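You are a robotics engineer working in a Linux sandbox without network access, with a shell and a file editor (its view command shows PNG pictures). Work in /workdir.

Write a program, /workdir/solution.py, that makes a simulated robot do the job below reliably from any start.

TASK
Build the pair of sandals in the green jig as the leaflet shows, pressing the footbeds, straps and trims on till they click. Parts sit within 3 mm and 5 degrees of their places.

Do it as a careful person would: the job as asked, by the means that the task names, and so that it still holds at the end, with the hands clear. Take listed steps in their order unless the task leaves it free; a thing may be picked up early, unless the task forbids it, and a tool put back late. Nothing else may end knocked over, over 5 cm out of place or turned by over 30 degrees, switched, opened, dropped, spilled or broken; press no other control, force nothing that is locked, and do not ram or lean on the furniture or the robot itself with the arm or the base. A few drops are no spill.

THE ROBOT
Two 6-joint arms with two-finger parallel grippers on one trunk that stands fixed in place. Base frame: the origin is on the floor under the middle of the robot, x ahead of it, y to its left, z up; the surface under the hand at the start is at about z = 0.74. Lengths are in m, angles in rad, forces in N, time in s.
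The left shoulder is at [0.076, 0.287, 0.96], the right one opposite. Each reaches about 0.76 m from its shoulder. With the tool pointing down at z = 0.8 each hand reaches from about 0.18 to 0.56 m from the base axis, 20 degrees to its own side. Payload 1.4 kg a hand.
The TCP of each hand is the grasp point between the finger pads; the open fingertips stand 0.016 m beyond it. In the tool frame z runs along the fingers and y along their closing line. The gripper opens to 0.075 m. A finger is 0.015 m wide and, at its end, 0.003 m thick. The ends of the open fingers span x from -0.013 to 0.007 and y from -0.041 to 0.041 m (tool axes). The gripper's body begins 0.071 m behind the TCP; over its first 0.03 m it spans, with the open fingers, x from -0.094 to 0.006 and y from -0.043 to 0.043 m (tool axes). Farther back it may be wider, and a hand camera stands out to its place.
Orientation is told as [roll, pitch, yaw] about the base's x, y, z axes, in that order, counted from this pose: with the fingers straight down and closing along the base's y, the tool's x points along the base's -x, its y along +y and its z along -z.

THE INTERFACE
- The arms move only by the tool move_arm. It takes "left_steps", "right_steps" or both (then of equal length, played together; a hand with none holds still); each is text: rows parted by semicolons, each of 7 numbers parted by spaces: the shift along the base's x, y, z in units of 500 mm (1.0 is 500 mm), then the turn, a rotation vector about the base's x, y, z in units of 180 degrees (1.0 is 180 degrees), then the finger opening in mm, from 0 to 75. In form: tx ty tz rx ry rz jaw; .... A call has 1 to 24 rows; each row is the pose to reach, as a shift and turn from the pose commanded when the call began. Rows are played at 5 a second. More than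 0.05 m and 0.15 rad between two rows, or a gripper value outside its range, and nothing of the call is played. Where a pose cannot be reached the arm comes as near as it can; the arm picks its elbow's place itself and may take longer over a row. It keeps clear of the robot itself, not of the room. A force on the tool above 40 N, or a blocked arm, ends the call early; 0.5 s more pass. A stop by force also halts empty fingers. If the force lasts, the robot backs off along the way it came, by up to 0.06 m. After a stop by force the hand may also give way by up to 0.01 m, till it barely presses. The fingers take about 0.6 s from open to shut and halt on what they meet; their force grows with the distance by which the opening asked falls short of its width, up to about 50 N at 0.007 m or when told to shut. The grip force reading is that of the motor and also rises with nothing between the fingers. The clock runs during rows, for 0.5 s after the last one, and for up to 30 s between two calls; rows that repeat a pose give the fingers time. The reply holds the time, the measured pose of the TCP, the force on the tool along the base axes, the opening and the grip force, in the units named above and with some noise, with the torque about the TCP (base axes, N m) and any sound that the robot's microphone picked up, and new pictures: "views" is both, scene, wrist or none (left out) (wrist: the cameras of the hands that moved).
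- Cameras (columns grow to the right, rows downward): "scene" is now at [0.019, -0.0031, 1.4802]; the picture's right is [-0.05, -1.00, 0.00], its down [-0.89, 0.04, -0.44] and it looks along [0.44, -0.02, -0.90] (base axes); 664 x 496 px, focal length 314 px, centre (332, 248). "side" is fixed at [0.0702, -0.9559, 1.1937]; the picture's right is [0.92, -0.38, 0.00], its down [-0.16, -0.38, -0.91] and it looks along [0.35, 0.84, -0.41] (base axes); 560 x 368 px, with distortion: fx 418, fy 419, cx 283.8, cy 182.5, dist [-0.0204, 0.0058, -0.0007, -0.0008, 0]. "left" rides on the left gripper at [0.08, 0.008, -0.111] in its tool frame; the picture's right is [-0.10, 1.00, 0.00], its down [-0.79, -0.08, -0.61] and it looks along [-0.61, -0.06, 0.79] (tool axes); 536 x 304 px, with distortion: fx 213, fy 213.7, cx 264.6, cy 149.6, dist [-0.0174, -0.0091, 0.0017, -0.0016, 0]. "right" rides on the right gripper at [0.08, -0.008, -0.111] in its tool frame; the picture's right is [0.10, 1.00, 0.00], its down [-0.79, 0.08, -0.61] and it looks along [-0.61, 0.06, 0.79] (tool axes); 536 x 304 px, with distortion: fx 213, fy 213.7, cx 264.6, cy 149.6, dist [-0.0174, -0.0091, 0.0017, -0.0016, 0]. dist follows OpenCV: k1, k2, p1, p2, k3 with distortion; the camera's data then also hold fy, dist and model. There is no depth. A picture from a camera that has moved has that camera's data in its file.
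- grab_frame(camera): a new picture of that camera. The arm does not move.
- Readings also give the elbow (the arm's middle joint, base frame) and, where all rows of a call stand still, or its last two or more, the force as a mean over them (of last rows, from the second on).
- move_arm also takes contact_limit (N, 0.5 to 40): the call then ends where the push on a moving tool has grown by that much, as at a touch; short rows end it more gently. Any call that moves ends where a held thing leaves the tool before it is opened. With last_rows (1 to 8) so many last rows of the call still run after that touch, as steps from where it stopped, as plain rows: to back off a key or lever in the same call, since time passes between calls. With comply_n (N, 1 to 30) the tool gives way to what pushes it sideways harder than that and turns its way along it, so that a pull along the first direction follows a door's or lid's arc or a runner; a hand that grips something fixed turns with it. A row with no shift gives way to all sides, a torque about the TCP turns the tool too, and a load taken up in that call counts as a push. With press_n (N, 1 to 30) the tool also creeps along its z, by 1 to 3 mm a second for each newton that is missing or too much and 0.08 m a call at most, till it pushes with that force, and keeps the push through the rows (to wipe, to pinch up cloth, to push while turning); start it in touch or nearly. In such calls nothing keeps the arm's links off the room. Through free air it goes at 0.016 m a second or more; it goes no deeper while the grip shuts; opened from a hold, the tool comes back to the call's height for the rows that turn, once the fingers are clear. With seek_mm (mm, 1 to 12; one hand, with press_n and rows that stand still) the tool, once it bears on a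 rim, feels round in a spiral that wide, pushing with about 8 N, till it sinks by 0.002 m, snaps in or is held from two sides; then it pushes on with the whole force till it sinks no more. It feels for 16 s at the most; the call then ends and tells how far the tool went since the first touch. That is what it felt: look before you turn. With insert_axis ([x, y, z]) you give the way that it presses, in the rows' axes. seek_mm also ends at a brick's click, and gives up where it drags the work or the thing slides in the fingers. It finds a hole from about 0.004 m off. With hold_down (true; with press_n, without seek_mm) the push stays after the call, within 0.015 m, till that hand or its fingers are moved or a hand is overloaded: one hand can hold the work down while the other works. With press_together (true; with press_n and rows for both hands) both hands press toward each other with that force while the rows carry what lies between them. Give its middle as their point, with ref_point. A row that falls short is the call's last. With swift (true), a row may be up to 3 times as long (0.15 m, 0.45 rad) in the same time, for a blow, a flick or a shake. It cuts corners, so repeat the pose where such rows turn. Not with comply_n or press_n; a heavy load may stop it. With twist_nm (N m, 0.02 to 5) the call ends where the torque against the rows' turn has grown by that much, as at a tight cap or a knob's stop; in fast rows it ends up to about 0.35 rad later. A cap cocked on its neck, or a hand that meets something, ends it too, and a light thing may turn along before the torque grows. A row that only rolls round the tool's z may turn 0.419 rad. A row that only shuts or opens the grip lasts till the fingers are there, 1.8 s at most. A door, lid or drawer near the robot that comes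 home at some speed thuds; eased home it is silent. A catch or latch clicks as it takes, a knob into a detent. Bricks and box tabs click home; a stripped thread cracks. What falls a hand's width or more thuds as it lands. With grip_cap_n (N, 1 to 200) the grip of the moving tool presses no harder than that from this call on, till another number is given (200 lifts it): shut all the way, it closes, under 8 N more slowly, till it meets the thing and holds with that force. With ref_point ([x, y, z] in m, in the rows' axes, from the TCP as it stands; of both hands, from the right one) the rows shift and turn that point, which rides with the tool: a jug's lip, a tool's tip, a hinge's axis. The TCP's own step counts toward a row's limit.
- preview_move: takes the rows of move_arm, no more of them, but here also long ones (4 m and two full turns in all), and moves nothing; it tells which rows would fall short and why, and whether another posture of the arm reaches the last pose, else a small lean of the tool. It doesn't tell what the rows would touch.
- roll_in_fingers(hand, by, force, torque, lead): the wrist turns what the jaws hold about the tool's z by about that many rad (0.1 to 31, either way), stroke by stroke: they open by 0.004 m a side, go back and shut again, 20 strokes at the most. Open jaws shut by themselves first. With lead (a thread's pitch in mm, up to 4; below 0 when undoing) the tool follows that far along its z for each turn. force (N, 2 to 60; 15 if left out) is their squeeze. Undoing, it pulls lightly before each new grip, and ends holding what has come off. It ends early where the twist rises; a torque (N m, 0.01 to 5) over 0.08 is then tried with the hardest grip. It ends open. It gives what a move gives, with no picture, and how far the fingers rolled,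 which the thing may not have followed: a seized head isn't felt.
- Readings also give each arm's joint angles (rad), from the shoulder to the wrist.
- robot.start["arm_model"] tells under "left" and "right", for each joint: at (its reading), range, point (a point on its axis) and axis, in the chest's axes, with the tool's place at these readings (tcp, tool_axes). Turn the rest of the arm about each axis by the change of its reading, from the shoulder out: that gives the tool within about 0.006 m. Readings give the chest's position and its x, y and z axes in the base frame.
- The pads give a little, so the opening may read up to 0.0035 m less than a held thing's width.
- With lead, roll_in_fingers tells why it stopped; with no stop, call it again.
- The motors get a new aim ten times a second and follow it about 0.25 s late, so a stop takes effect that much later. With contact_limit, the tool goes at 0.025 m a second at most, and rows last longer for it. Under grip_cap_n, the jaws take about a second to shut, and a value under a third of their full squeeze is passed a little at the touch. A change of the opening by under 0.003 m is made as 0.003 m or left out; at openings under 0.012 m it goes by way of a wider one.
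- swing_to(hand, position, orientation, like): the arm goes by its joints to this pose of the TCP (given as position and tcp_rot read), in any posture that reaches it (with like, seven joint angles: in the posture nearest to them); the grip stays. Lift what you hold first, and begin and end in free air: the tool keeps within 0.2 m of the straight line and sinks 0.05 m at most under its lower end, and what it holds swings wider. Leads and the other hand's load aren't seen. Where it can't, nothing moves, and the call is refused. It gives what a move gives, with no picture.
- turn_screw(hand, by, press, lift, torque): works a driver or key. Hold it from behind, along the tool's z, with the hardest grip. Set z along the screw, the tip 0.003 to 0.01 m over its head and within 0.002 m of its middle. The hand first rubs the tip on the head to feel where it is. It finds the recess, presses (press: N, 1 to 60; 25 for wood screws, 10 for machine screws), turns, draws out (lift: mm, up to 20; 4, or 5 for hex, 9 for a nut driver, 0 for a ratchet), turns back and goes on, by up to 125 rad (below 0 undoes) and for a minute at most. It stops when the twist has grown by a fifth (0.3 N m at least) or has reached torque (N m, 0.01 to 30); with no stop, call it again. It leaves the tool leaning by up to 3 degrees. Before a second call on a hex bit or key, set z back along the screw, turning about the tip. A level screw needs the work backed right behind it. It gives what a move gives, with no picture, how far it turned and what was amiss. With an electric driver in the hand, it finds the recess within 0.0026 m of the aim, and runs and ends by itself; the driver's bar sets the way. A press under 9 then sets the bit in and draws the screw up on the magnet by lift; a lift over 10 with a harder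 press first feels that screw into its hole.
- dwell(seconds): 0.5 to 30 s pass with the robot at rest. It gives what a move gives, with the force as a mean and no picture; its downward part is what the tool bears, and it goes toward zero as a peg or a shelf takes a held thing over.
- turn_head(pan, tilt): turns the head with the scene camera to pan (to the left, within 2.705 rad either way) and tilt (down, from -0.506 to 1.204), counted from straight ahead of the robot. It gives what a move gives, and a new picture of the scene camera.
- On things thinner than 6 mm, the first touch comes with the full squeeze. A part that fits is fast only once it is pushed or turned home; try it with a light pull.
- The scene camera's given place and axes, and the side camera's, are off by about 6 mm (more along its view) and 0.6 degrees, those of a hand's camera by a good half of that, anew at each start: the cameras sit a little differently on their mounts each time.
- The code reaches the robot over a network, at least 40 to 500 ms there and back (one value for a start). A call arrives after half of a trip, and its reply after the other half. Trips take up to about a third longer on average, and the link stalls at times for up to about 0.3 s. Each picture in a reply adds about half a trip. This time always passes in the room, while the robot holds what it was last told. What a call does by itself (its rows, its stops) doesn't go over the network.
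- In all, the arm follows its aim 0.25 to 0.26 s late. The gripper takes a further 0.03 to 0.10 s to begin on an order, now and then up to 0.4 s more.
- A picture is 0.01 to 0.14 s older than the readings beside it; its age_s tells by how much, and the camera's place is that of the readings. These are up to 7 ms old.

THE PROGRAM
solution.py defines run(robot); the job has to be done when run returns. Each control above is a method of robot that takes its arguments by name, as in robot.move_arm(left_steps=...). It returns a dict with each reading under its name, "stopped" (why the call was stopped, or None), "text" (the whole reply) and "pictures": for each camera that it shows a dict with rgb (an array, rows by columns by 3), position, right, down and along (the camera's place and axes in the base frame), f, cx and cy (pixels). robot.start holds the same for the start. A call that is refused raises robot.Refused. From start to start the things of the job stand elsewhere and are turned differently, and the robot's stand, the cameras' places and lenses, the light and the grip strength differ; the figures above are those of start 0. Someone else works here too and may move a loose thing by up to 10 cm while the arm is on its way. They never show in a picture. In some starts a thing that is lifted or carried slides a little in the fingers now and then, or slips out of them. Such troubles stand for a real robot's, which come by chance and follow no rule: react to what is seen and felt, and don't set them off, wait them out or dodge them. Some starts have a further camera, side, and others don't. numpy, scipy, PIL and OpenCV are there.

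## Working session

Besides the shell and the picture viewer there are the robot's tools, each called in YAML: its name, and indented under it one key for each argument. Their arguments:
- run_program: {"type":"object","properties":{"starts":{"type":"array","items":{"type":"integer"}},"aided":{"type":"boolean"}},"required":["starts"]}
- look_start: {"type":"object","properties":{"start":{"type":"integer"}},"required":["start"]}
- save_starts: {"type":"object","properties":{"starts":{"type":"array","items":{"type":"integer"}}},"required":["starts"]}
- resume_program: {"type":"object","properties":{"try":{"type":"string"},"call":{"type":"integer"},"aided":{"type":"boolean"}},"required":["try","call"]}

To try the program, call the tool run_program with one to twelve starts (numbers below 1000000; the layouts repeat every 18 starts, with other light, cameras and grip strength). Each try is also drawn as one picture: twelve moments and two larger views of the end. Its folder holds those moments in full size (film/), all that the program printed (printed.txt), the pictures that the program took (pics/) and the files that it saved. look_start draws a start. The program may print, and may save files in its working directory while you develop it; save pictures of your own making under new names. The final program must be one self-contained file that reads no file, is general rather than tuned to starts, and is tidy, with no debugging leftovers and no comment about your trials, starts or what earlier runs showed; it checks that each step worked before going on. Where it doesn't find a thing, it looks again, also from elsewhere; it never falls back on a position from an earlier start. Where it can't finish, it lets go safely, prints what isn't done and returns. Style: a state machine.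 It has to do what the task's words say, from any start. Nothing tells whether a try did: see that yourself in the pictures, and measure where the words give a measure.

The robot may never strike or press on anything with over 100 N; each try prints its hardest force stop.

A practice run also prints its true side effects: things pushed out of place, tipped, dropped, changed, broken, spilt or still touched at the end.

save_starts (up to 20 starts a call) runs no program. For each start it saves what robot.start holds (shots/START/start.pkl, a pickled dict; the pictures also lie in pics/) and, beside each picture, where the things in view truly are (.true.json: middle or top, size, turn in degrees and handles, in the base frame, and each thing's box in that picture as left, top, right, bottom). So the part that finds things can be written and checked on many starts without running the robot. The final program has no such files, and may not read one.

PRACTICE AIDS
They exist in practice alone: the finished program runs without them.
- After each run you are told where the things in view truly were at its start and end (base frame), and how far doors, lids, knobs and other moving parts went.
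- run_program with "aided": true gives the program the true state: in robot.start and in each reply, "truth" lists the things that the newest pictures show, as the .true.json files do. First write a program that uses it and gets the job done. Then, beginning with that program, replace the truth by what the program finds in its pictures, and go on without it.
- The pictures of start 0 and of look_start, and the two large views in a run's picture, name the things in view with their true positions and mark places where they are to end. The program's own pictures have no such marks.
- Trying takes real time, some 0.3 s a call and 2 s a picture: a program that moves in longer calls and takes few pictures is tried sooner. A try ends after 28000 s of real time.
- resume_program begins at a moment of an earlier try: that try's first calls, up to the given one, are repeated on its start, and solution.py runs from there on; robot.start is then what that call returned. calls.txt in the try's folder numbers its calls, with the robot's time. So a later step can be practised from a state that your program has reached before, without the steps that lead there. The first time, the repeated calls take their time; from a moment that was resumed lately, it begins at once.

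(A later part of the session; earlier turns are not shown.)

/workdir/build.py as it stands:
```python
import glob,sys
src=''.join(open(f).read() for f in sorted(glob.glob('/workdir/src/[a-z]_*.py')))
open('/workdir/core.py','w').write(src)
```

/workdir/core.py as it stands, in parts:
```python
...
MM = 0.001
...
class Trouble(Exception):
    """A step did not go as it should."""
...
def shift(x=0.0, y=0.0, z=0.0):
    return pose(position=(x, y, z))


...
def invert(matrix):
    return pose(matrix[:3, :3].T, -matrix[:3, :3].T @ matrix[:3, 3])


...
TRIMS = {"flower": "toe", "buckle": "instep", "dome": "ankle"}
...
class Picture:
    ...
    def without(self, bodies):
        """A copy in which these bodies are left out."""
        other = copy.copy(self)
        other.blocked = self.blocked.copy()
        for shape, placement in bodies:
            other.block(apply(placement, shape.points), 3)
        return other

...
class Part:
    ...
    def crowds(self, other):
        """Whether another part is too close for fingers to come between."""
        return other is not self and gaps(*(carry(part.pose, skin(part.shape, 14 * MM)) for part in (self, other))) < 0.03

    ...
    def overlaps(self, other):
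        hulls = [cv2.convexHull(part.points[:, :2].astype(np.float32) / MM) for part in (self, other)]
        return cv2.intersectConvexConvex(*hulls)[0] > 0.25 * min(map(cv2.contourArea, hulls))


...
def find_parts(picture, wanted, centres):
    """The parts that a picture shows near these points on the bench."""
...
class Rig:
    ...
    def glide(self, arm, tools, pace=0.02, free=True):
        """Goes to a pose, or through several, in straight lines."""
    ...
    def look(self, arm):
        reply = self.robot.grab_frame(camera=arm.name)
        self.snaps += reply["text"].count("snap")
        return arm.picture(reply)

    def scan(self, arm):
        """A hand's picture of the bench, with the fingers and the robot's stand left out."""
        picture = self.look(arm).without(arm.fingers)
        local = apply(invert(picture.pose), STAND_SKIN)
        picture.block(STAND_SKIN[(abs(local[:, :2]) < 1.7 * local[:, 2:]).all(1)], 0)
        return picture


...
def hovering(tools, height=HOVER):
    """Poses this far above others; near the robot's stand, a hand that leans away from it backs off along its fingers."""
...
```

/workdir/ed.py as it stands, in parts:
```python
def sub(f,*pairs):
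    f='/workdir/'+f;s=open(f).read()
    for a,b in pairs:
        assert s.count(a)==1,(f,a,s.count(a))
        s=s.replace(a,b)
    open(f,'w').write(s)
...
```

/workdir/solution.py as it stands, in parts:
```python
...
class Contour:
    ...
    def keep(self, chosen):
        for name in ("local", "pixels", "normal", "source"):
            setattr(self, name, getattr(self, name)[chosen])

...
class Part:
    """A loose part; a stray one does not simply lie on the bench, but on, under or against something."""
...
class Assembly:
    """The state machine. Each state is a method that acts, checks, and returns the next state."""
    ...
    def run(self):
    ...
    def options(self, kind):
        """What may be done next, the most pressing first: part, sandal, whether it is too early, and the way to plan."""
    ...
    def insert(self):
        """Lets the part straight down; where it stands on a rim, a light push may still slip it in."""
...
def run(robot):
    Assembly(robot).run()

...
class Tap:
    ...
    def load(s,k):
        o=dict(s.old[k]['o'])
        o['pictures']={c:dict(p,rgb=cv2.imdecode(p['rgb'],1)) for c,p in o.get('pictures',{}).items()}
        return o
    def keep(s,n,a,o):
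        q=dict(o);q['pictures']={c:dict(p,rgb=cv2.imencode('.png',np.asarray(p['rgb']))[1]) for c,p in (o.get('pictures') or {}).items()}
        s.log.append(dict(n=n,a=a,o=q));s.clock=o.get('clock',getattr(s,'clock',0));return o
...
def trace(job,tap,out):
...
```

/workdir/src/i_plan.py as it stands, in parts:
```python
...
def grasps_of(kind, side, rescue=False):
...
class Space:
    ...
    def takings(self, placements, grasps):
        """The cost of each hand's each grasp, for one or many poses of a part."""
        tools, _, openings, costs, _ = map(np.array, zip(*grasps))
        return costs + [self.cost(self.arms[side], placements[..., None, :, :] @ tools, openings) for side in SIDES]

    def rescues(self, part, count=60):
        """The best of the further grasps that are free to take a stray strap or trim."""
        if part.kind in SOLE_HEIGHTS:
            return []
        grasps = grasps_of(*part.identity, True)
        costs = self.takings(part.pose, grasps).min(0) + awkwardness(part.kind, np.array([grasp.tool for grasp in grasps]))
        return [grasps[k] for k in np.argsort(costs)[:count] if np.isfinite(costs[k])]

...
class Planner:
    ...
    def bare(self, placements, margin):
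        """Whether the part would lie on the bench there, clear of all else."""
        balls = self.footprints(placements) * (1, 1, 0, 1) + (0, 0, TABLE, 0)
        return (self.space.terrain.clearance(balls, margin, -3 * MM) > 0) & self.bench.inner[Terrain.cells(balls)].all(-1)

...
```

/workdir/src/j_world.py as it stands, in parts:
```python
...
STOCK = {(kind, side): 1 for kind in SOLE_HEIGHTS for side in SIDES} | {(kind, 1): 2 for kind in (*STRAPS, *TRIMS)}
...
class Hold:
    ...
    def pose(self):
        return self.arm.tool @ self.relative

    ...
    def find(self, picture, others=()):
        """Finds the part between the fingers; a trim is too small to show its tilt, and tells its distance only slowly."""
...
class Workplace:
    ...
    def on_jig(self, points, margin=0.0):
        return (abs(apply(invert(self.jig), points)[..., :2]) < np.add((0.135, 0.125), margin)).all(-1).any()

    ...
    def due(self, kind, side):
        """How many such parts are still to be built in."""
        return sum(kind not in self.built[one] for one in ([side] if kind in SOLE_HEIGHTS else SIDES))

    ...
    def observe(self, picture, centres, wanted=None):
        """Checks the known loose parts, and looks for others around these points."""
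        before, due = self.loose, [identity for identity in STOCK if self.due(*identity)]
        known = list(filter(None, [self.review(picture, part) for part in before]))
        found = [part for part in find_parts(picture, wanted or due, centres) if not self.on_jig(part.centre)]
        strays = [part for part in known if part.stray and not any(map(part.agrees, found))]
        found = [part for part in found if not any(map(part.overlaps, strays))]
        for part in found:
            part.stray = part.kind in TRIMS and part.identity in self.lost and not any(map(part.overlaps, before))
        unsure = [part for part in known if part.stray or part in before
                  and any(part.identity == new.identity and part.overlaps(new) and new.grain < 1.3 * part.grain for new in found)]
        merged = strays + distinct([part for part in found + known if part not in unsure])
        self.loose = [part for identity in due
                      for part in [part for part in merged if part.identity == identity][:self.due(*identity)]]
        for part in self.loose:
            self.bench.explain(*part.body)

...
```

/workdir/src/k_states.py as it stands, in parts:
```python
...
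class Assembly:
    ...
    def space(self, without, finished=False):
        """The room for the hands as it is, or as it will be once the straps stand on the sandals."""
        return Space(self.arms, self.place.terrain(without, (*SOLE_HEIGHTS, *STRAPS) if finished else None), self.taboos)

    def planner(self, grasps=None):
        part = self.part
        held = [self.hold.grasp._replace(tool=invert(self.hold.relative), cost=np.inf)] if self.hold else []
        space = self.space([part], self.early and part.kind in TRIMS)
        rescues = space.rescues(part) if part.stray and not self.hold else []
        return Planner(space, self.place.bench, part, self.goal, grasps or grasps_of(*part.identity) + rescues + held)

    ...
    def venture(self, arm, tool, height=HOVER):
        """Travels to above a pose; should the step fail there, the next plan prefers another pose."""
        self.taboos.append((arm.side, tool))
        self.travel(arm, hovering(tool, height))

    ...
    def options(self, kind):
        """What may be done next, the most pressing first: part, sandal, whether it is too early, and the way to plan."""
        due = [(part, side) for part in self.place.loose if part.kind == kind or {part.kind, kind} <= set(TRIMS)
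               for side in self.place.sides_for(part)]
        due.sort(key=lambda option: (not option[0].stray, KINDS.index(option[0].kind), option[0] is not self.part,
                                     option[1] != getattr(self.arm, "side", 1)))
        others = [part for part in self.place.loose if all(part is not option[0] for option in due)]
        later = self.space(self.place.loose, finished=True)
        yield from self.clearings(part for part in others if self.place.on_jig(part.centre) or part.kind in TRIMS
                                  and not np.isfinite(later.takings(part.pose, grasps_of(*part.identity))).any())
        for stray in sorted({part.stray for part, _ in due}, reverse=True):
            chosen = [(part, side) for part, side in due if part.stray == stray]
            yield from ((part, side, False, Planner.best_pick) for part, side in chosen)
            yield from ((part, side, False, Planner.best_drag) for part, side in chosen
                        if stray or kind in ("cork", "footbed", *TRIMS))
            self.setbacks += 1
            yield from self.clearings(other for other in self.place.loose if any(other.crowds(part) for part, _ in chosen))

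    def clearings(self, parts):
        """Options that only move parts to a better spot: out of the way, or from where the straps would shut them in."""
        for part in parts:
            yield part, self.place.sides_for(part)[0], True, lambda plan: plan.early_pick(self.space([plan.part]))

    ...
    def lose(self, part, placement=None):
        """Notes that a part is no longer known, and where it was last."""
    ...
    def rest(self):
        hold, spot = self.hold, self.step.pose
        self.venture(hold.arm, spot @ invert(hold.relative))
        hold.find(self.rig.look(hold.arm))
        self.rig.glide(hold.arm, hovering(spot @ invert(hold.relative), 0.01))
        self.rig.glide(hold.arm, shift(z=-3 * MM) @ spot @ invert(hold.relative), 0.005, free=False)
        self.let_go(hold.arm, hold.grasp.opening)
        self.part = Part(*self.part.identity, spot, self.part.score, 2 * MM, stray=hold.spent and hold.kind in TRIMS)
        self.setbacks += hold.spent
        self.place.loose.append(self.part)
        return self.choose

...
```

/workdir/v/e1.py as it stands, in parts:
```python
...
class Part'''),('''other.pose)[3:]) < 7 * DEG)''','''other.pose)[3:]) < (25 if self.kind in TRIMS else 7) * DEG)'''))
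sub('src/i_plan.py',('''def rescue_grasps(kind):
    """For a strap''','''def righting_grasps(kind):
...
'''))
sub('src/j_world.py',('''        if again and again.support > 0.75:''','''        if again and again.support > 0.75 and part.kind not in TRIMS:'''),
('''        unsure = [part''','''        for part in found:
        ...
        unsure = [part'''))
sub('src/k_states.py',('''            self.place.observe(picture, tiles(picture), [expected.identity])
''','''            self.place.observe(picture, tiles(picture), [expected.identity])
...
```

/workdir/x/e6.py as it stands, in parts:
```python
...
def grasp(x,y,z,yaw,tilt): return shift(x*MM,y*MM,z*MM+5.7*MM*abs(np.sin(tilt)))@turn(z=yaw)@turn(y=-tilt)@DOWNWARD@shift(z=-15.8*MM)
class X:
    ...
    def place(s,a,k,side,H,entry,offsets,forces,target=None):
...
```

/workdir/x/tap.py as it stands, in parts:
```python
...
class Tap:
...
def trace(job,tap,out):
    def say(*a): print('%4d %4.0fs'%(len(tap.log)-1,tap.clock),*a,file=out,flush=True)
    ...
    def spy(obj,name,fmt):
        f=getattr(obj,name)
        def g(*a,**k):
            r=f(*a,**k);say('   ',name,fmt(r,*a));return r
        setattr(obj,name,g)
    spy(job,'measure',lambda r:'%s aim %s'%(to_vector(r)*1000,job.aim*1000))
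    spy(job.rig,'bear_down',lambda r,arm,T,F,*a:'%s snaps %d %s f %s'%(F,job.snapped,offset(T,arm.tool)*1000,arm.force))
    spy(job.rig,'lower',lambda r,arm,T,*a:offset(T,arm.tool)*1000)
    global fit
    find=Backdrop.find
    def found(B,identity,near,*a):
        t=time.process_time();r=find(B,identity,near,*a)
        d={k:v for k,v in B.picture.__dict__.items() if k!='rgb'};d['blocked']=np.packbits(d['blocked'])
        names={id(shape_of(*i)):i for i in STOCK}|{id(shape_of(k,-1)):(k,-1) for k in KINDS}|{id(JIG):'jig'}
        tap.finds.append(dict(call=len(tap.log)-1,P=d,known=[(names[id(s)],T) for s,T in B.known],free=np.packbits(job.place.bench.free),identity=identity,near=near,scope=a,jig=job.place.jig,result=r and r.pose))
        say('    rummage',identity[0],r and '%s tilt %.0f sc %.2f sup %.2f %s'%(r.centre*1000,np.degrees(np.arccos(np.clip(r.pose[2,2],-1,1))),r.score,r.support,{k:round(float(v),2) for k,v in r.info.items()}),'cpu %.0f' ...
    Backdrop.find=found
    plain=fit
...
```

```bash
cd /workdir && cat src/g_arm.py; sed -n 1,110p src/e_vision.py; cat ed.py mk.sh
```

```text
# ---------------------------------------------------------------- where the hands truly are

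WIDEST = 0.075
BACKLASH = 0.003
# Of each joint: its offset, its give under load (rad per N m) and its lag behind the last motion.
USUAL_ERRORS = np.array([[0, 0, 0, 0, 0, 0], [0, 0.7, 0.5, 9, 12, 7.5], [-2, 0, 0, 0, -1, -1]]) / 1000
ERROR_SPREADS = np.array([[20, 15, 15, 40, 40, 40], [0.01, 1, 1.5, 4, 4, 3], [1, 0.3, 0.3, 0.5, 1, 1]]) / 1000
# The same for how far the readings trail the command, and how much that scatters from move to move.
USUAL_LAGS = np.array([[0, 0, 0, 0, 0, 0], [0, 0, 0, 0, 0, 0], [2.2, 7, 5, 3, 0.8, 3]]) / 1000
LAG_SPREADS = np.array([[5, 6, 6, 6, 6, 6], [0, 1.5, 2, 5, 5, 5], [1, 3, 3, 2, 1, 1.5]]) / 1000
LAG_SCATTER = np.array([1, 2, 3.5, 2.5, 1, 1]) / 1000


def box(x0, x1, y0, y1, z0, z1):
    return np.array(list(itertools.product((x0, x1), (y0, y1), (z0, z1)))) * MM


class Arm:
    """One arm: its readings, what it was last told, and the errors that lie between readings and truth."""

    def __init__(self, side, reply):
        self.side, self.name = side, NAMES[side]
        self.errors, self.base, self.local = USUAL_ERRORS, np.eye(4), np.eye(4)
        self.joints, self.slack, self.load = None, np.zeros(6), np.zeros(6)
        self.read(reply)
        self.aim, self.jaw, self.adrift = self.joints, min(self.opening, WIDEST), False
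        self.lags, self.lag_covariance = USUAL_LAGS, LAG_SPREADS.T[:, None] ** 2 * np.eye(3)
        self.learnt_at = self.joints
        self.given_mount = invert(chain(side, self.joints)[0]) @ Picture(reply["pictures"][self.name]).pose
        self.fingertips = Estimate(invert(self.given_mount), reframe(self.given_mount) @ spread((2.2, 2.2, 4.5), 0.2))
        self.mount = self.given_mount

    def read(self, reply):
        rotation = pose(Rotation.from_euler("xyz", reply[self.name + "_tcp_rot"]).as_matrix())
        self.follow(shift(*reply[self.name + "_position"]) @ rotation @ DOWNWARD)
        self.opening = reply[self.name + "_grip_width"]
        self.force = np.array(reply[self.name + "_contact_force"])

    def follow(self, reading):
        joints = solve(self.side, reading)
        if self.joints is not None:
            self.slack = np.clip(self.slack + (joints - self.joints) / BACKLASH, -1, 1)
        self.joints = joints

    def causes(self, joints):
        slack = np.clip(self.slack + (joints - self.joints) / BACKLASH, -1, 1)
        return np.array([np.ones(6), weight_torques(self.side, joints) + self.load, slack])

    @property
    def tool(self):
        joints = self.joints + (self.errors * self.causes(self.joints)).sum(0)
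        return self.local @ self.base @ chain(self.side, joints)[0]

    @property
    def fingers(self):
        return fingers(self.tool, self.opening)

    def joints_for(self, tool):
        """The readings at which the tool truly has this pose."""
        true = solve(self.side, invert(self.local @ self.base) @ tool)
        joints = true - (self.errors * self.causes(self.joints)).sum(0)
        return true - (self.errors * self.causes(joints)).sum(0)

    def rough_joints(self, tools):
        """The same for many poses, without the errors that depend on load."""
        return solve(self.side, invert(self.base) @ tools) - self.errors[0]

    def aim_for(self, joints):
        return joints + (self.lags * self.causes(joints)).sum(0)

    def torques(self, joints, force):
        """What an upward force on the fingertips does about each joint."""
        return torques(self.side, joints, apply(chain(self.side, joints)[0], (0, 0, 0.008)), (0, 0, force))

    def pushing_aim(self, joints, slack, force):
        """The command that makes the hand push straight down in this posture."""
        lag = (self.lags * [np.ones(6), weight_torques(self.side, joints), slack]).sum(0)
        return joints + lag - self.torques(joints, force) / STIFFNESS

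    def balls(self, joints):
        """The links and the hand in one or many postures."""
        tools = self.base @ chain(self.side, joints + self.errors[0])[0]
        return np.concatenate([link_balls(self.side, joints), carry(tools, hand_balls(self.jaw or self.opening))], -2)

    def learn_lag(self):
        """A Kalman step for each joint, after a move through free air."""
        causes = self.causes(self.joints).T
        self.lag_covariance[:, 0, 0] += (min(0.3 + 2 * abs(self.joints - self.learnt_at).max(), 1.2) * LAG_SCATTER) ** 2
        self.learnt_at = self.joints
        pull = np.einsum("jab,jb->ja", self.lag_covariance, causes)
        gain = pull / ((pull * causes).sum(1) + LAG_SCATTER ** 2)[:, None]
        miss = np.clip(self.aim - self.aim_for(self.joints), -0.02, 0.02)
        self.lags = self.lags + (gain * miss[:, None]).T
        self.lag_covariance = self.lag_covariance - gain[:, :, None] * pull[:, None]

    def picture(self, reply):
        picture = Picture(reply["pictures"][self.name])
        self.follow(picture.pose @ invert(self.given_mount))
        picture.pose = self.tool @ self.mount
        width = 500 * self.opening + 27
        picture.block(apply(self.tool, box(-94, 8, -width, width, -56, -110)), 2)
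        picture.block(apply(self.tool, box(-94, 8, -45, 45, -66, -130)), 2)
        return picture

    def find_fingers(self, picture):
        """Measures how the camera sits on the hand, from the fingers' outlines."""
        found = fit([picture], fingers(np.eye(4), self.opening), picture.pose @ self.fingertips.pose,
                    self.fingertips.doubt)
        if found.support > 0.6:
            self.fingertips = Estimate(invert(picture.pose) @ found.pose, found.doubt, found.support)
            self.mount = invert(self.fingertips.pose)
        self.view = picture.without(fingers(picture.pose @ self.fingertips.pose, self.opening))


class Calibration:
    """Finds the arms' errors and the jig's pose from all that the hands' cameras have seen of the jig.

    The unknowns: six of the jig and the trunk, then for each arm its joints' errors, its camera and its base.
    """

    JIG_DOUBT = spread((15, 15, 0), (0, 0, 2))[:, [0, 1, 5]]
    TRUNK_DOUBT = reframe(shift(z=LINKS[0, 2])) @ spread((0, 0, 4), (0.5, 1.2, 0))[:, 2:5]
    OWN = {1: slice(6, 36), -1: slice(36, 66)}

    def __init__(self, arms, jig):
        self.arms, self.first_guess, self.jig = arms, jig, jig
        self.sightings = []
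        self.state, self.covariance = np.zeros(66), np.eye(66)

    @staticmethod
    def base_doubt(arm):
        return reframe(shift(*LINKS[0] * (1, arm.side, 1))) @ spread(2, 0.25)

    def predict(self, arm, joints, causes):
        """The jig as the camera should see it, how that depends on the unknowns, and its scatter."""
        joints = joints + (arm.errors * causes).sum(0)
        tool = arm.base @ chain(arm.side, joints)[0]
        at_base, at_tool = reframe(invert(self.jig) @ arm.base), reframe(invert(self.jig) @ tool)
        motions = at_base @ screws(arm.side, joints)
        slopes = np.zeros((6, len(self.state)))
        slopes[:, :6] = np.c_[self.JIG_DOUBT, -at_base @ self.TRUNK_DOUBT]
        slopes[:, self.OWN[arm.side]] = np.hstack([*(-motions * (causes * ERROR_SPREADS)[:, None]),
                                                   at_tool @ arm.fingertips.doubt, -at_base @ self.base_doubt(arm)])
        scatter = np.c_[motions * (0.0008, 0.0003, 0.0003, 0.0005, 0.0006, 0.0006), at_tool @ spread(0.25, 0.08)]
        return invert(tool @ arm.mount) @ self.jig, slopes, scatter @ scatter.T

    def doubt(self, arm):
        """How unsure the jig's pose is from where the camera stands now."""
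        _, slopes, scatter = self.predict(arm, arm.joints, arm.causes(arm.joints))
        return np.linalg.cholesky(slopes @ self.covariance @ slopes.T + scatter)

    def gain(self, arm, joints):
        """How much a look from this posture would tell."""
        _, slopes, scatter = self.predict(arm, joints, arm.causes(joints))
        noise = scatter + spread(0.5, 0.2) ** 2
        return np.linalg.slogdet(slopes @ self.covariance @ slopes.T + noise)[1] - np.linalg.slogdet(noise)[1]

    def add(self, arm, picture, found):
        self.sightings.append((arm, arm.joints, arm.causes(arm.joints), invert(picture.pose) @ found.pose,
                               found.doubt @ found.doubt.T))
        for _ in range(2 if len(self.sightings) < 12 else 1):
            self.improve()

    def improve(self):
        information, pull = np.eye(len(self.state)), -self.state
        for arm, joints, causes, seen, noise in self.sightings:
            due, slopes, scatter = self.predict(arm, joints, causes)
            miss = to_vector(invert(due) @ seen)
            weights = np.linalg.inv(noise + scatter)
            if len(self.sightings) > 12:
                weights /= 1 + miss @ weights @ miss / 40
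            information += slopes.T @ weights @ slopes
            pull = pull + slopes.T @ weights @ miss
        self.covariance = np.linalg.inv(information)
        self.state = self.state + self.covariance @ pull
        self.jig = self.first_guess @ from_vector(self.JIG_DOUBT @ self.state[:3])
        for arm in self.arms:
            errors, camera, base = np.split(self.state[self.OWN[arm.side]], (18, 24))
            arm.errors = USUAL_ERRORS + errors.reshape(3, 6) * ERROR_SPREADS
            arm.mount = invert(arm.fingertips.pose @ from_vector(arm.fingertips.doubt @ camera))
            arm.base = from_vector(self.TRUNK_DOUBT @ self.state[3:6] + self.base_doubt(arm) @ base)


# ---------------------------------------------------------------- moving

class Rig:
    """The robot's controls, told in true poses."""

    def __init__(self, robot):
        self.robot = robot
        self.arms = {side: Arm(side, robot.start) for side in SIDES}
        self.snaps = 0

    def call(self, control, **arguments):
        reply = getattr(self.robot, control)(**arguments)
        for arm in self.arms.values():
            arm.read(reply)
        self.snaps += reply["text"].count("snap")
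        return reply

    def play(self, arm, postures, **options):
        """Sends postures as rows."""
        for batch in np.array_split(np.clip(postures, *RANGE), (len(postures) + 23) // 24):
            start, *tools = chain(arm.side, [arm.aim, *batch])[0]
            rows = [[*offset(start, tool) / np.repeat((0.5, np.pi), 3), arm.jaw / MM] for tool in tools]
            text = "; ".join(" ".join(f"{value:.6f}" for value in row) for row in rows)
            reply = self.call("move_arm", **{arm.name + "_steps": text}, **options)
            arm.aim = batch[-1]
            if reply["stopped"] or "commanded pose" in reply["text"] or "out of reach" in reply["text"]:
                arm.adrift = True
                raise Trouble(f"the {arm.name} arm was stopped: {reply['stopped'] or 'it does not reach there'}")

    def sweep(self, arm, aims, pace=0.04):
        """Goes through these commands, by the joints, in rows of at most `pace`."""
        postures = [arm.aim]
        for aim in aims:
            tools = chain(arm.side, np.linspace(postures[-1], aim, 21))[0]
            steps = np.array([offset(a, b) for a, b in zip(tools, tools[1:])])
            count = 20 * max(norm(steps[:, :3]).max() / pace, norm(steps[:, 3:]).max() / 0.135)
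            postures += list(np.linspace(postures[-1], aim, int(count) + 2)[1:])
        self.play(arm, postures[1:])

    def arrive(self, arm):
        """Checks a move through free air, and learns from it."""
        miss = offset(*chain(arm.side, [arm.aim, arm.aim_for(arm.joints)])[0])
        if norm(miss[:3]) > 0.02 or norm(miss[3:]) > 0.08:
            arm.adrift = True
            raise Trouble(f"the {arm.name} arm fell short of its aim")
        arm.learn_lag()

    def glide(self, arm, tools, pace=0.02, free=True):
        """Goes to a pose, or through several, in straight lines."""
        arm.load = np.zeros(6)
        corners, poses = [arm.tool, *np.reshape(tools, (-1, 4, 4))], []
        for start, end in zip(corners, corners[1:]):
            way = offset(start, end)
            shares = np.linspace(0, 1, int(max(norm(way[:3]) / 0.02, norm(way[3:]) / 0.1)) + 2)[1:]
            poses += [displaced(start, way * share) for share in shares]
        self.sweep(arm, [arm.aim_for(arm.joints_for(tool)) for tool in poses], pace)
        if free:
            self.arrive(arm)

    def steer(self, arm, tool, across=1 * MM, upright=2 * MM, tries=3, pace=0.02):
        """Glides to a pose, and corrects till it is near enough."""
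        for _ in range(tries):
            self.glide(arm, tool, pace)
            miss = offset(arm.tool, tool)
            if norm(miss[:2]) < across and abs(miss[2]) < upright:
                break

    def lower(self, arm, tool, pace):
        """Goes down to a pose in which the hand may touch the bench; returns whether it got there."""
        self.glide(arm, tool, pace, free=False)
        for _ in range(2):
            miss = offset(arm.tool, tool)
            if miss[2] > -7 * MM and (norm(miss[:2]) > 1.8 * MM or miss[2] < -1 * MM):
                self.sweep(arm, [arm.aim + arm.joints_for(tool) - arm.joints])
        return offset(arm.tool, tool)[2] > -4.5 * MM

    def grip(self, arm, opening, force=200):
        arm.jaw = min(opening, WIDEST)
        self.play(arm, [arm.aim] * 3, grip_cap_n=force)

    def bear_down(self, arm, tool, *forces):
        """Pushes straight down with each force in turn on what the hand rests on, keeping the hand over this pose."""
        tool, aims = shift(z=arm.tool[2, 3] - tool[2, 3]) @ tool, []
        for force in forces:
            arm.load = arm.torques(arm.joints, force)
            aims.append(arm.pushing_aim(arm.joints_for(tool), np.zeros(6), force))
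        self.sweep(arm, aims, 0.016)

    def stroke(self, arm, tool, points, force):
        """Leans on the work at a pose, and goes through points around it."""
        slack, before, aims = arm.slack, arm.joints, []
        for row, point in enumerate(points[[0, 0, 0, *range(len(points))]]):
            joints = arm.joints_for(shift(*point) @ tool)
            slack, before = np.clip(slack + (joints - before) / BACKLASH, -1, 1), joints
            aims.append(arm.pushing_aim(joints, slack, force * min(row / 2, 1)))
        self.play(arm, aims)

    def take_stock(self, arm):
        """Sets the command anew, where a stop has left it unknown."""
        arm.load, arm.aim, arm.adrift = np.zeros(6), arm.joints, False
        aim = np.clip(arm.aim_for(arm.joints), *RANGE)
        reading = chain(arm.side, aim)[0]
        angles = Rotation.from_matrix((reading @ DOWNWARD)[:3, :3]).as_euler("xyz")
        with contextlib.suppress(self.robot.Refused):
            self.call("swing_to", hand=arm.name, position=reading[:3, 3].tolist(), orientation=angles.tolist())
            arm.aim = aim

    def look(self, arm):
        reply = self.robot.grab_frame(camera=arm.name)
        self.snaps += reply["text"].count("snap")
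        return arm.picture(reply)

    def scan(self, arm):
        """A hand's picture of the bench, with the fingers and the robot's stand left out."""
        picture = self.look(arm).without(arm.fingers)
        local = apply(invert(picture.pose), STAND_SKIN)
        picture.block(STAND_SKIN[(abs(local[:, :2]) < 1.7 * local[:, 2:]).all(1)], 0)
        return picture


# ---------------------------------------------------------------- fitting shapes to pictures

STEP = 0.5
TEMPLATE = np.arange(-3.25, 3.3, STEP)
CHANNELS = np.array([[1, 1, 1], [6, -6, 0], [0, 6, -6]]) / 3


class Picture:
    """One camera picture with its lens, its pose and the gripper parts that stand before it."""

    def __init__(self, data):
        self.rgb = np.asarray(data["rgb"], np.float32)
        self.size = np.array(self.rgb.shape[1::-1])
        self.focal = np.array([data["f"], data.get("fy", data["f"])], float)
        self.centre = np.array([data["cx"], data["cy"]], float)
        self.lens = np.array(data.get("dist", np.zeros(5)), float)
        axes = np.c_[data["right"], data["down"], data["along"]]
        self.pose = pose(Rotation.from_matrix(axes).as_matrix(), data["position"])
        self.blocked = np.zeros(self.rgb.shape[:2], np.uint8)

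    def pixels(self, local):
        """Pixels of points told in the camera's frame."""
        x, y = np.moveaxis(np.clip(local[..., :2] / np.maximum(local[..., 2:], 1e-3), -1.7, 1.7), -1, 0)
        k1, k2, p1, p2, _ = self.lens
        r = np.minimum(x * x + y * y, 2.8)
        gain = 1 + k1 * r + k2 * r * r
        return np.stack([x * gain + 2 * p1 * x * y + p2 * (r + 2 * x * x),
                         y * gain + p1 * (r + 2 * y * y) + 2 * p2 * x * y], -1) * self.focal + self.centre

    def project(self, points):
        return self.pixels(apply(invert(self.pose), points))

    def shows(self, points, margin=4):
        local = apply(invert(self.pose), points)
        return self.sees(self.pixels(local), margin) & (local[..., 2] > 0.03)

    def sees(self, pixels, margin=2):
        inside = ((pixels >= margin) & (pixels <= self.size - 1 - margin)).all(-1)
        u, v = np.moveaxis(np.clip(np.rint(pixels), 0, self.size - 1).astype(int), -1, 0)
        return inside & (self.blocked[v, u] == 0)

    def block(self, points, margin):
        """Leaves out what lies behind the convex hull of these points."""
        local = apply(invert(self.pose), points)
        if (local[:, 2] > 0.02).sum() > 2:
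            hull = cv2.convexHull(np.rint(self.pixels(local[local[:, 2] > 0.02])).astype(np.int32))
            cv2.fillConvexPoly(self.blocked, hull, 1)
            cv2.polylines(self.blocked, [hull], True, 1, 2 * margin + 1)

    def without(self, bodies):
        """A copy in which these bodies are left out."""
        other = copy.copy(self)
        other.blocked = self.blocked.copy()
        for shape, placement in bodies:
            other.block(apply(placement, shape.points), 3)
        return other

    def grain(self, point):
        """The size of a pixel at a point."""
        return apply(invert(self.pose), point)[..., 2] / self.focal[0]

    def sample(self, pixels):
        grid = pixels.reshape(len(pixels), -1, 2).astype(np.float32)
        values = cv2.remap(self.rgb, grid, None, cv2.INTER_LINEAR, borderMode=cv2.BORDER_REPLICATE)
        return values.reshape(*pixels.shape[:-1], 3)


def cast(camera, bodies, rays):
    """Inverse depth and expected colour along rays (x, y, 1) of a camera; the bench lies behind all."""
    corners, colours = [], []
    for shape, placement in bodies:
        corners.append(apply(invert(camera) @ placement, shape.points)[shape.faces])
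        colours.append(shape.shades(placement, camera[:3, 3]))
    corners, colours = np.vstack(corners), np.vstack(colours)
    volume = np.linalg.det(corners)
    keep = (volume < -1e-14) & (corners[..., 2].max(1) > 0.01)
    corners, colours, volume = corners[keep], colours[keep], volume[keep]
    flat = corners[..., :2] / np.maximum(corners[..., 2:], 1e-4)
    low, high = flat.min(1), flat.max(1)
    weights = np.cross(np.roll(corners, -1, 1), np.roll(corners, -2, 1)) / volume[:, None, None]
    nearness, seen = np.zeros(len(rays)), np.ones((len(rays), 3))
    cells = np.floor(rays[:, :2] / 0.15) @ (1000, 1)
    for cell in np.unique(cells):
        chosen = np.flatnonzero(cells == cell)
        bundle = rays[chosen]
        near = np.flatnonzero(((high >= bundle[:, :2].min(0)) & (low <= bundle[:, :2].max(0))).all(1))
        if len(near):
            a, b, c = (bundle @ weights[near, k].T for k in range(3))
            hits = np.where((a >= 0) & (b >= 0) & (c >= 0), a + b + c, 0)
            nearness[chosen] = hits.max(1)
            seen[chosen] = np.where(nearness[chosen, None] > 0, colours[near[hits.argmax(1)]], 1)
    return nearness, seen


class Contour:
    """Points on the visible edges of bodies, and how well the picture shows each edge beside its point.

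    Where the light is unknown, as in a hand's shadow, any change of colour counts as an edge.
    """

    def __init__(self, picture, bodies, others=(), count=350, shaded=False):
        self.picture, self.shaded = picture, shaded
        ends, index = self.edges(bodies)
        spans = norm(np.diff(picture.pixels(ends), axis=1)[:, 0])
        total = np.r_[0, np.cumsum(spans)]
        pitch = max(1.5, total[-1] / count)
        marks = np.arange(pitch / 2, total[-1], pitch)
        edge = np.searchsorted(total, marks) - 1
def sub(f,*pairs):
    f='/workdir/'+f;s=open(f).read()
    for a,b in pairs:
        assert s.count(a)==1,(f,a,s.count(a))
        s=s.replace(a,b)
    open(f,'w').write(s)
def cut(f,a,b,new):
    f='/workdir/'+f;s=open(f).read();assert s.count(a)==1,(a,s.count(a));i=s.index(a);j=s.index(b,i+1) if b else len(s)
    open(f,'w').write(s[:i]+new+s[j:])
#!/bin/bash
# mk.sh ['extra python'] : development build of solution.py
cd /workdir; python3 build.py; (cat core.py x/tap.py; echo "$1") > solution.py; python3 -m pyflakes core.py 2>/dev/null; python3 -c "import solution"
```

```bash
cd /workdir && cp -r src v/src_040 && python3 - <<'EOF'
from ed import *
sub('src/k_states.py',
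('''        later = self.space(self.place.loose, finished=True)
        yield from self.clearings(part for part in others if self.place.on_jig(part.centre) or part.kind in TRIMS
                                  and not np.isfinite(later.takings(part.pose, grasps_of(*part.identity))).any())
''','''        later = self.space(self.place.loose, finished=True)
        yield from self.clearings(part for part in others if self.place.on_jig(part.centre)
                                  or part.stray and any(part.overlaps(option[0]) for option in due)
                                  or part.kind in TRIMS and not later.freedom(part))
'''),
('''            yield from self.clearings(other for other in self.place.loose if any(other.crowds(part) for part, _ in chosen))

''','''            yield from self.clearings(other for part, _ in chosen for other in self.obstacles(part))

    def obstacles(self, part):
        """The loose parts that lie close by a part or bar some of its grasps, the worst first."""
        loose = self.place.loose
        freedom = {other: self.space([one for one in loose if one is not other]).freedom(part) - other.crowds(part)
                   for other in loose if other is not part}
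        most = self.space(loose).freedom(part)
        return [other for other in sorted(freedom, key=freedom.get) if freedom[other] < most]

'''),
('''        hold, spot = self.hold, self.step.pose
        self.venture(hold.arm, spot @ invert(hold.relative))
        hold.find(self.rig.look(hold.arm))
        self.rig.glide(hold.arm, hovering(spot @ invert(hold.relative), 0.01))
        self.rig.glide(hold.arm, shift(z=-3 * MM) @ spot @ invert(hold.relative), 0.005, free=False)
        self.let_go(hold.arm, hold.grasp.opening)
''','''        """Sets the part down on a spot that is still seen to be bare."""
        hold, spot = self.hold, self.step.pose
        self.venture(hold.arm, spot @ invert(hold.relative))
        hold.find(self.rig.look(hold.arm))
        others = [identity for identity in STOCK if self.place.due(*identity) and identity != self.part.identity]
        self.place.observe(self.rig.scan(hold.arm).without([hold.body]), spot[None, :2, 3], others)
        if not self.planner().bare(spot, 2 * MM):
            raise Trouble(f"something lies where the {hold.kind} was to be set down")
        self.rig.glide(hold.arm, hovering(spot @ invert(hold.relative), 0.01))
        self.rig.glide(hold.arm, shift(z=-3 * MM) @ spot @ invert(hold.relative), 0.005, free=False)
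        landed = hold.pose
        self.let_go(hold.arm, hold.grasp.opening)
        if landed[2, 3] > spot[2, 3] + 6.5 * MM:
            self.lose(self.part, landed)
            raise Trouble(f"the {hold.kind} has not come down on the bench")
'''))
sub('src/i_plan.py',
('''    def rescues(self, part, count=60):''','''    def freedom(self, part):
        """In how many of the usual ways a part can be taken."""
        return np.isfinite(self.takings(part.pose, grasps_of(*part.identity))).sum()

    def rescues(self, part, count=60):'''))
sub('src/j_world.py',
('''find_parts(picture, wanted or due, centres)''','''find_parts(picture, due if wanted is None else wanted, centres)'''))
sub('x/tap.py',
('''    global fit
''','''    lg=job.let_go
    def let_go(arm,o):
        import sys
        if sys._getframe(1).f_code.co_name=='rest': say('    landed %s %.1f'%(job.hold.kind,(job.hold.pose[2,3]-job.step.pose[2,3])*1000))
        return lg(arm,o)
    job.let_go=let_go
    global fit
'''))
EOF
grep -n "observe(" src/*.py; cat x/t1.py x/qa.sh | head -60
```

```text
src/j_world.py:165:    def observe(self, picture, centres, wanted=None):
src/k_states.py:90:                self.place.observe(picture, tiles(picture))
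src/k_states.py:124:        self.place.observe(picture, tiles(picture))
src/k_states.py:157:        self.place.observe(picture, tiles(picture), self.place.missing())
src/k_states.py:221:        self.place.observe(picture, expected.centre[None, :2])
src/k_states.py:225:            self.place.observe(picture, tiles(picture), [expected.identity])
src/k_states.py:364:        self.place.observe(self.rig.scan(hold.arm).without([hold.body]), spot[None, :2, 3], others)
from lay import *
import types
s=start(0);arms={sd:Arm(sd,s) for sd in SIDES};P=Picture(s['pictures']['scene']);J=find_jig(P);B=Bench(P);B.explain(JIG,J)
loose=layout(0)
for p in loose:B.explain(*p.body)
T=Terrain(B.ground,[(JIG,J)]+[p.body for p in loose if p.kind in TRIMS])
print(J[:3,3],[p.centre for p in loose if p.kind in TRIMS])
for k in TRIMS:
 for yaw in (0,1,2):
  for way in list(tumbles(k))[:2]:
    t=time.time();p=Part(k,1,shift(.38,.33,TABLE)@turn(z=yaw)@way,stray=True);S=Space(arms,T);goal=J@shift(y=.058)@seat(k)
    pl=Planner(S,B,p,goal,grasps_of(k,1)+S.rescues(p));pick=pl.best_pick()
    if not pick: print(k,'none');continue
    tool=p.pose@pick.grasp.tool
    pl=Planner(S,B,p,goal,grasps_of(k,1)+[pick.grasp._replace(cost=np.inf)]);st=pl.next_step(pick.arm.side,True);r=pl.last_resort(pick.arm,p.pose);q=r@invert(pick.grasp.tool)
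    print(k,'take tilt %.0f'%np.degrees(np.arccos(-tool[2,2])),st and st.action,'put tilt %.0f'%np.degrees(np.arccos(-r[2,2])),'left %.0f'%np.degrees(np.arccos(q[2,2])),'drop %.1f'%((apply(q,p.shape.points)[:,2].min()-TABLE)*1000),r[:3,3]*1000,'%.1f'%(time.time()-t))
cd /workdir; python3 build.py; cd x; export OMP_NUM_THREADS=1 OPENBLAS_NUM_THREADS=1; python3 q1.py 0 1 2 3 4 5 6 7 8 > /tmp/qa.txt 2>&1 & python3 q1.py 9 10 11 12 13 14 15 16 17 > /tmp/qb.txt 2>&1; wait; cat /tmp/qa.txt /tmp/qb.txt
```

```bash
cd /workdir && ./mk.sh && cat > x/u6.py <<'EOF'
import sys,pickle,time,numpy as np
sys.path.insert(0,'/workdir')
import solution as S
def go(folder,hook):
    tap=S.Tap(None,'/workdir/runs/'+folder,None);job=S.Assembly(tap);S.trace(job,tap,sys.stdout if 0 else open('/tmp/t.txt','w'));hook(job,tap)
    try: job.run()
    except SystemExit as e: print(e)
    return job,tap
def hook(job,tap):
    rest=job.rest
    def r():
        look=job.rig.look;keep={}
        def lk(arm):
            if 'p' not in keep: keep['p']=look(arm)
            return S.copy.copy(keep['p']).without([])
        job.rig.look=lk;t=time.process_time()
        before=[(p.kind,(p.centre*1000).round()) for p in job.place.loose]
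        try: return rest()
        finally:
            job.rig.look=look
            print(len(tap.log),'rest cpu %.1f'%(time.process_time()-t),'changed',[(p.kind,(p.centre*1000).round()) for p in job.place.loose if not any(k==p.kind and abs(c-p.centre*1000).max()<5 for k,c in before)],len(before),len(job.place.loose),flush=True)
    job.rest=r
job,tap=go(sys.argv[1],hook)
if sys.argv[1].endswith('179'):
    d=pickle.load(open('/workdir/v/179.pkl','rb'));job.place.loose=[S.Part(*i,p) for i,p in d['loose']];job.pilot.hold=None
    t=time.time();print([(o.kind,o.centre) for o in job.obstacles(job.place.loose[0])],time.time()-t)
    for job.part,job.side,job.early,way in job.options('toe'):
        p=way(job.planner());print(job.part.kind,job.early,bool(p))
        if p: break
EOF
cd x; export OMP_NUM_THREADS=1; (timeout 500 python3 u6.py 040_start174 > /tmp/a.txt 2>&1 &  timeout 500 python3 u6.py 040_start179 > /tmp/b.txt 2>&1; wait); tail -n 12 /tmp/a.txt /tmp/b.txt; grep landed /tmp/t.txt
```

```text
==> /tmp/a.txt <==
62 rest cpu 1.5 changed [('buckle', array([312., 448., 744.]))] 17 18
76 rest cpu 1.7 changed [('outsole', array([ 386., -270.,  757.]))] 16 17
Setback: something lies where the buckle was to be set down
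replay diverges at 76: grab_frame, was move_arm

==> /tmp/b.txt <==
Setback: the right arm was stopped: stopped in row 5 (right hand): the held thing left the tool; the commanded pose is now the measured one
Setback: the footbed is not held as it should be
265 rest cpu 0.6 changed [('toe', array([ 412., -106.,  752.]))] 11 12
replay diverges at 310: move_arm, was grab_frame
[('ankle', array([ 0.3, -0.3,  0.8]))] 0.1557481288909912
toe False False
ankle True True
  59  207s     landed buckle -2.0
 262  442s     landed toe -0.9
```

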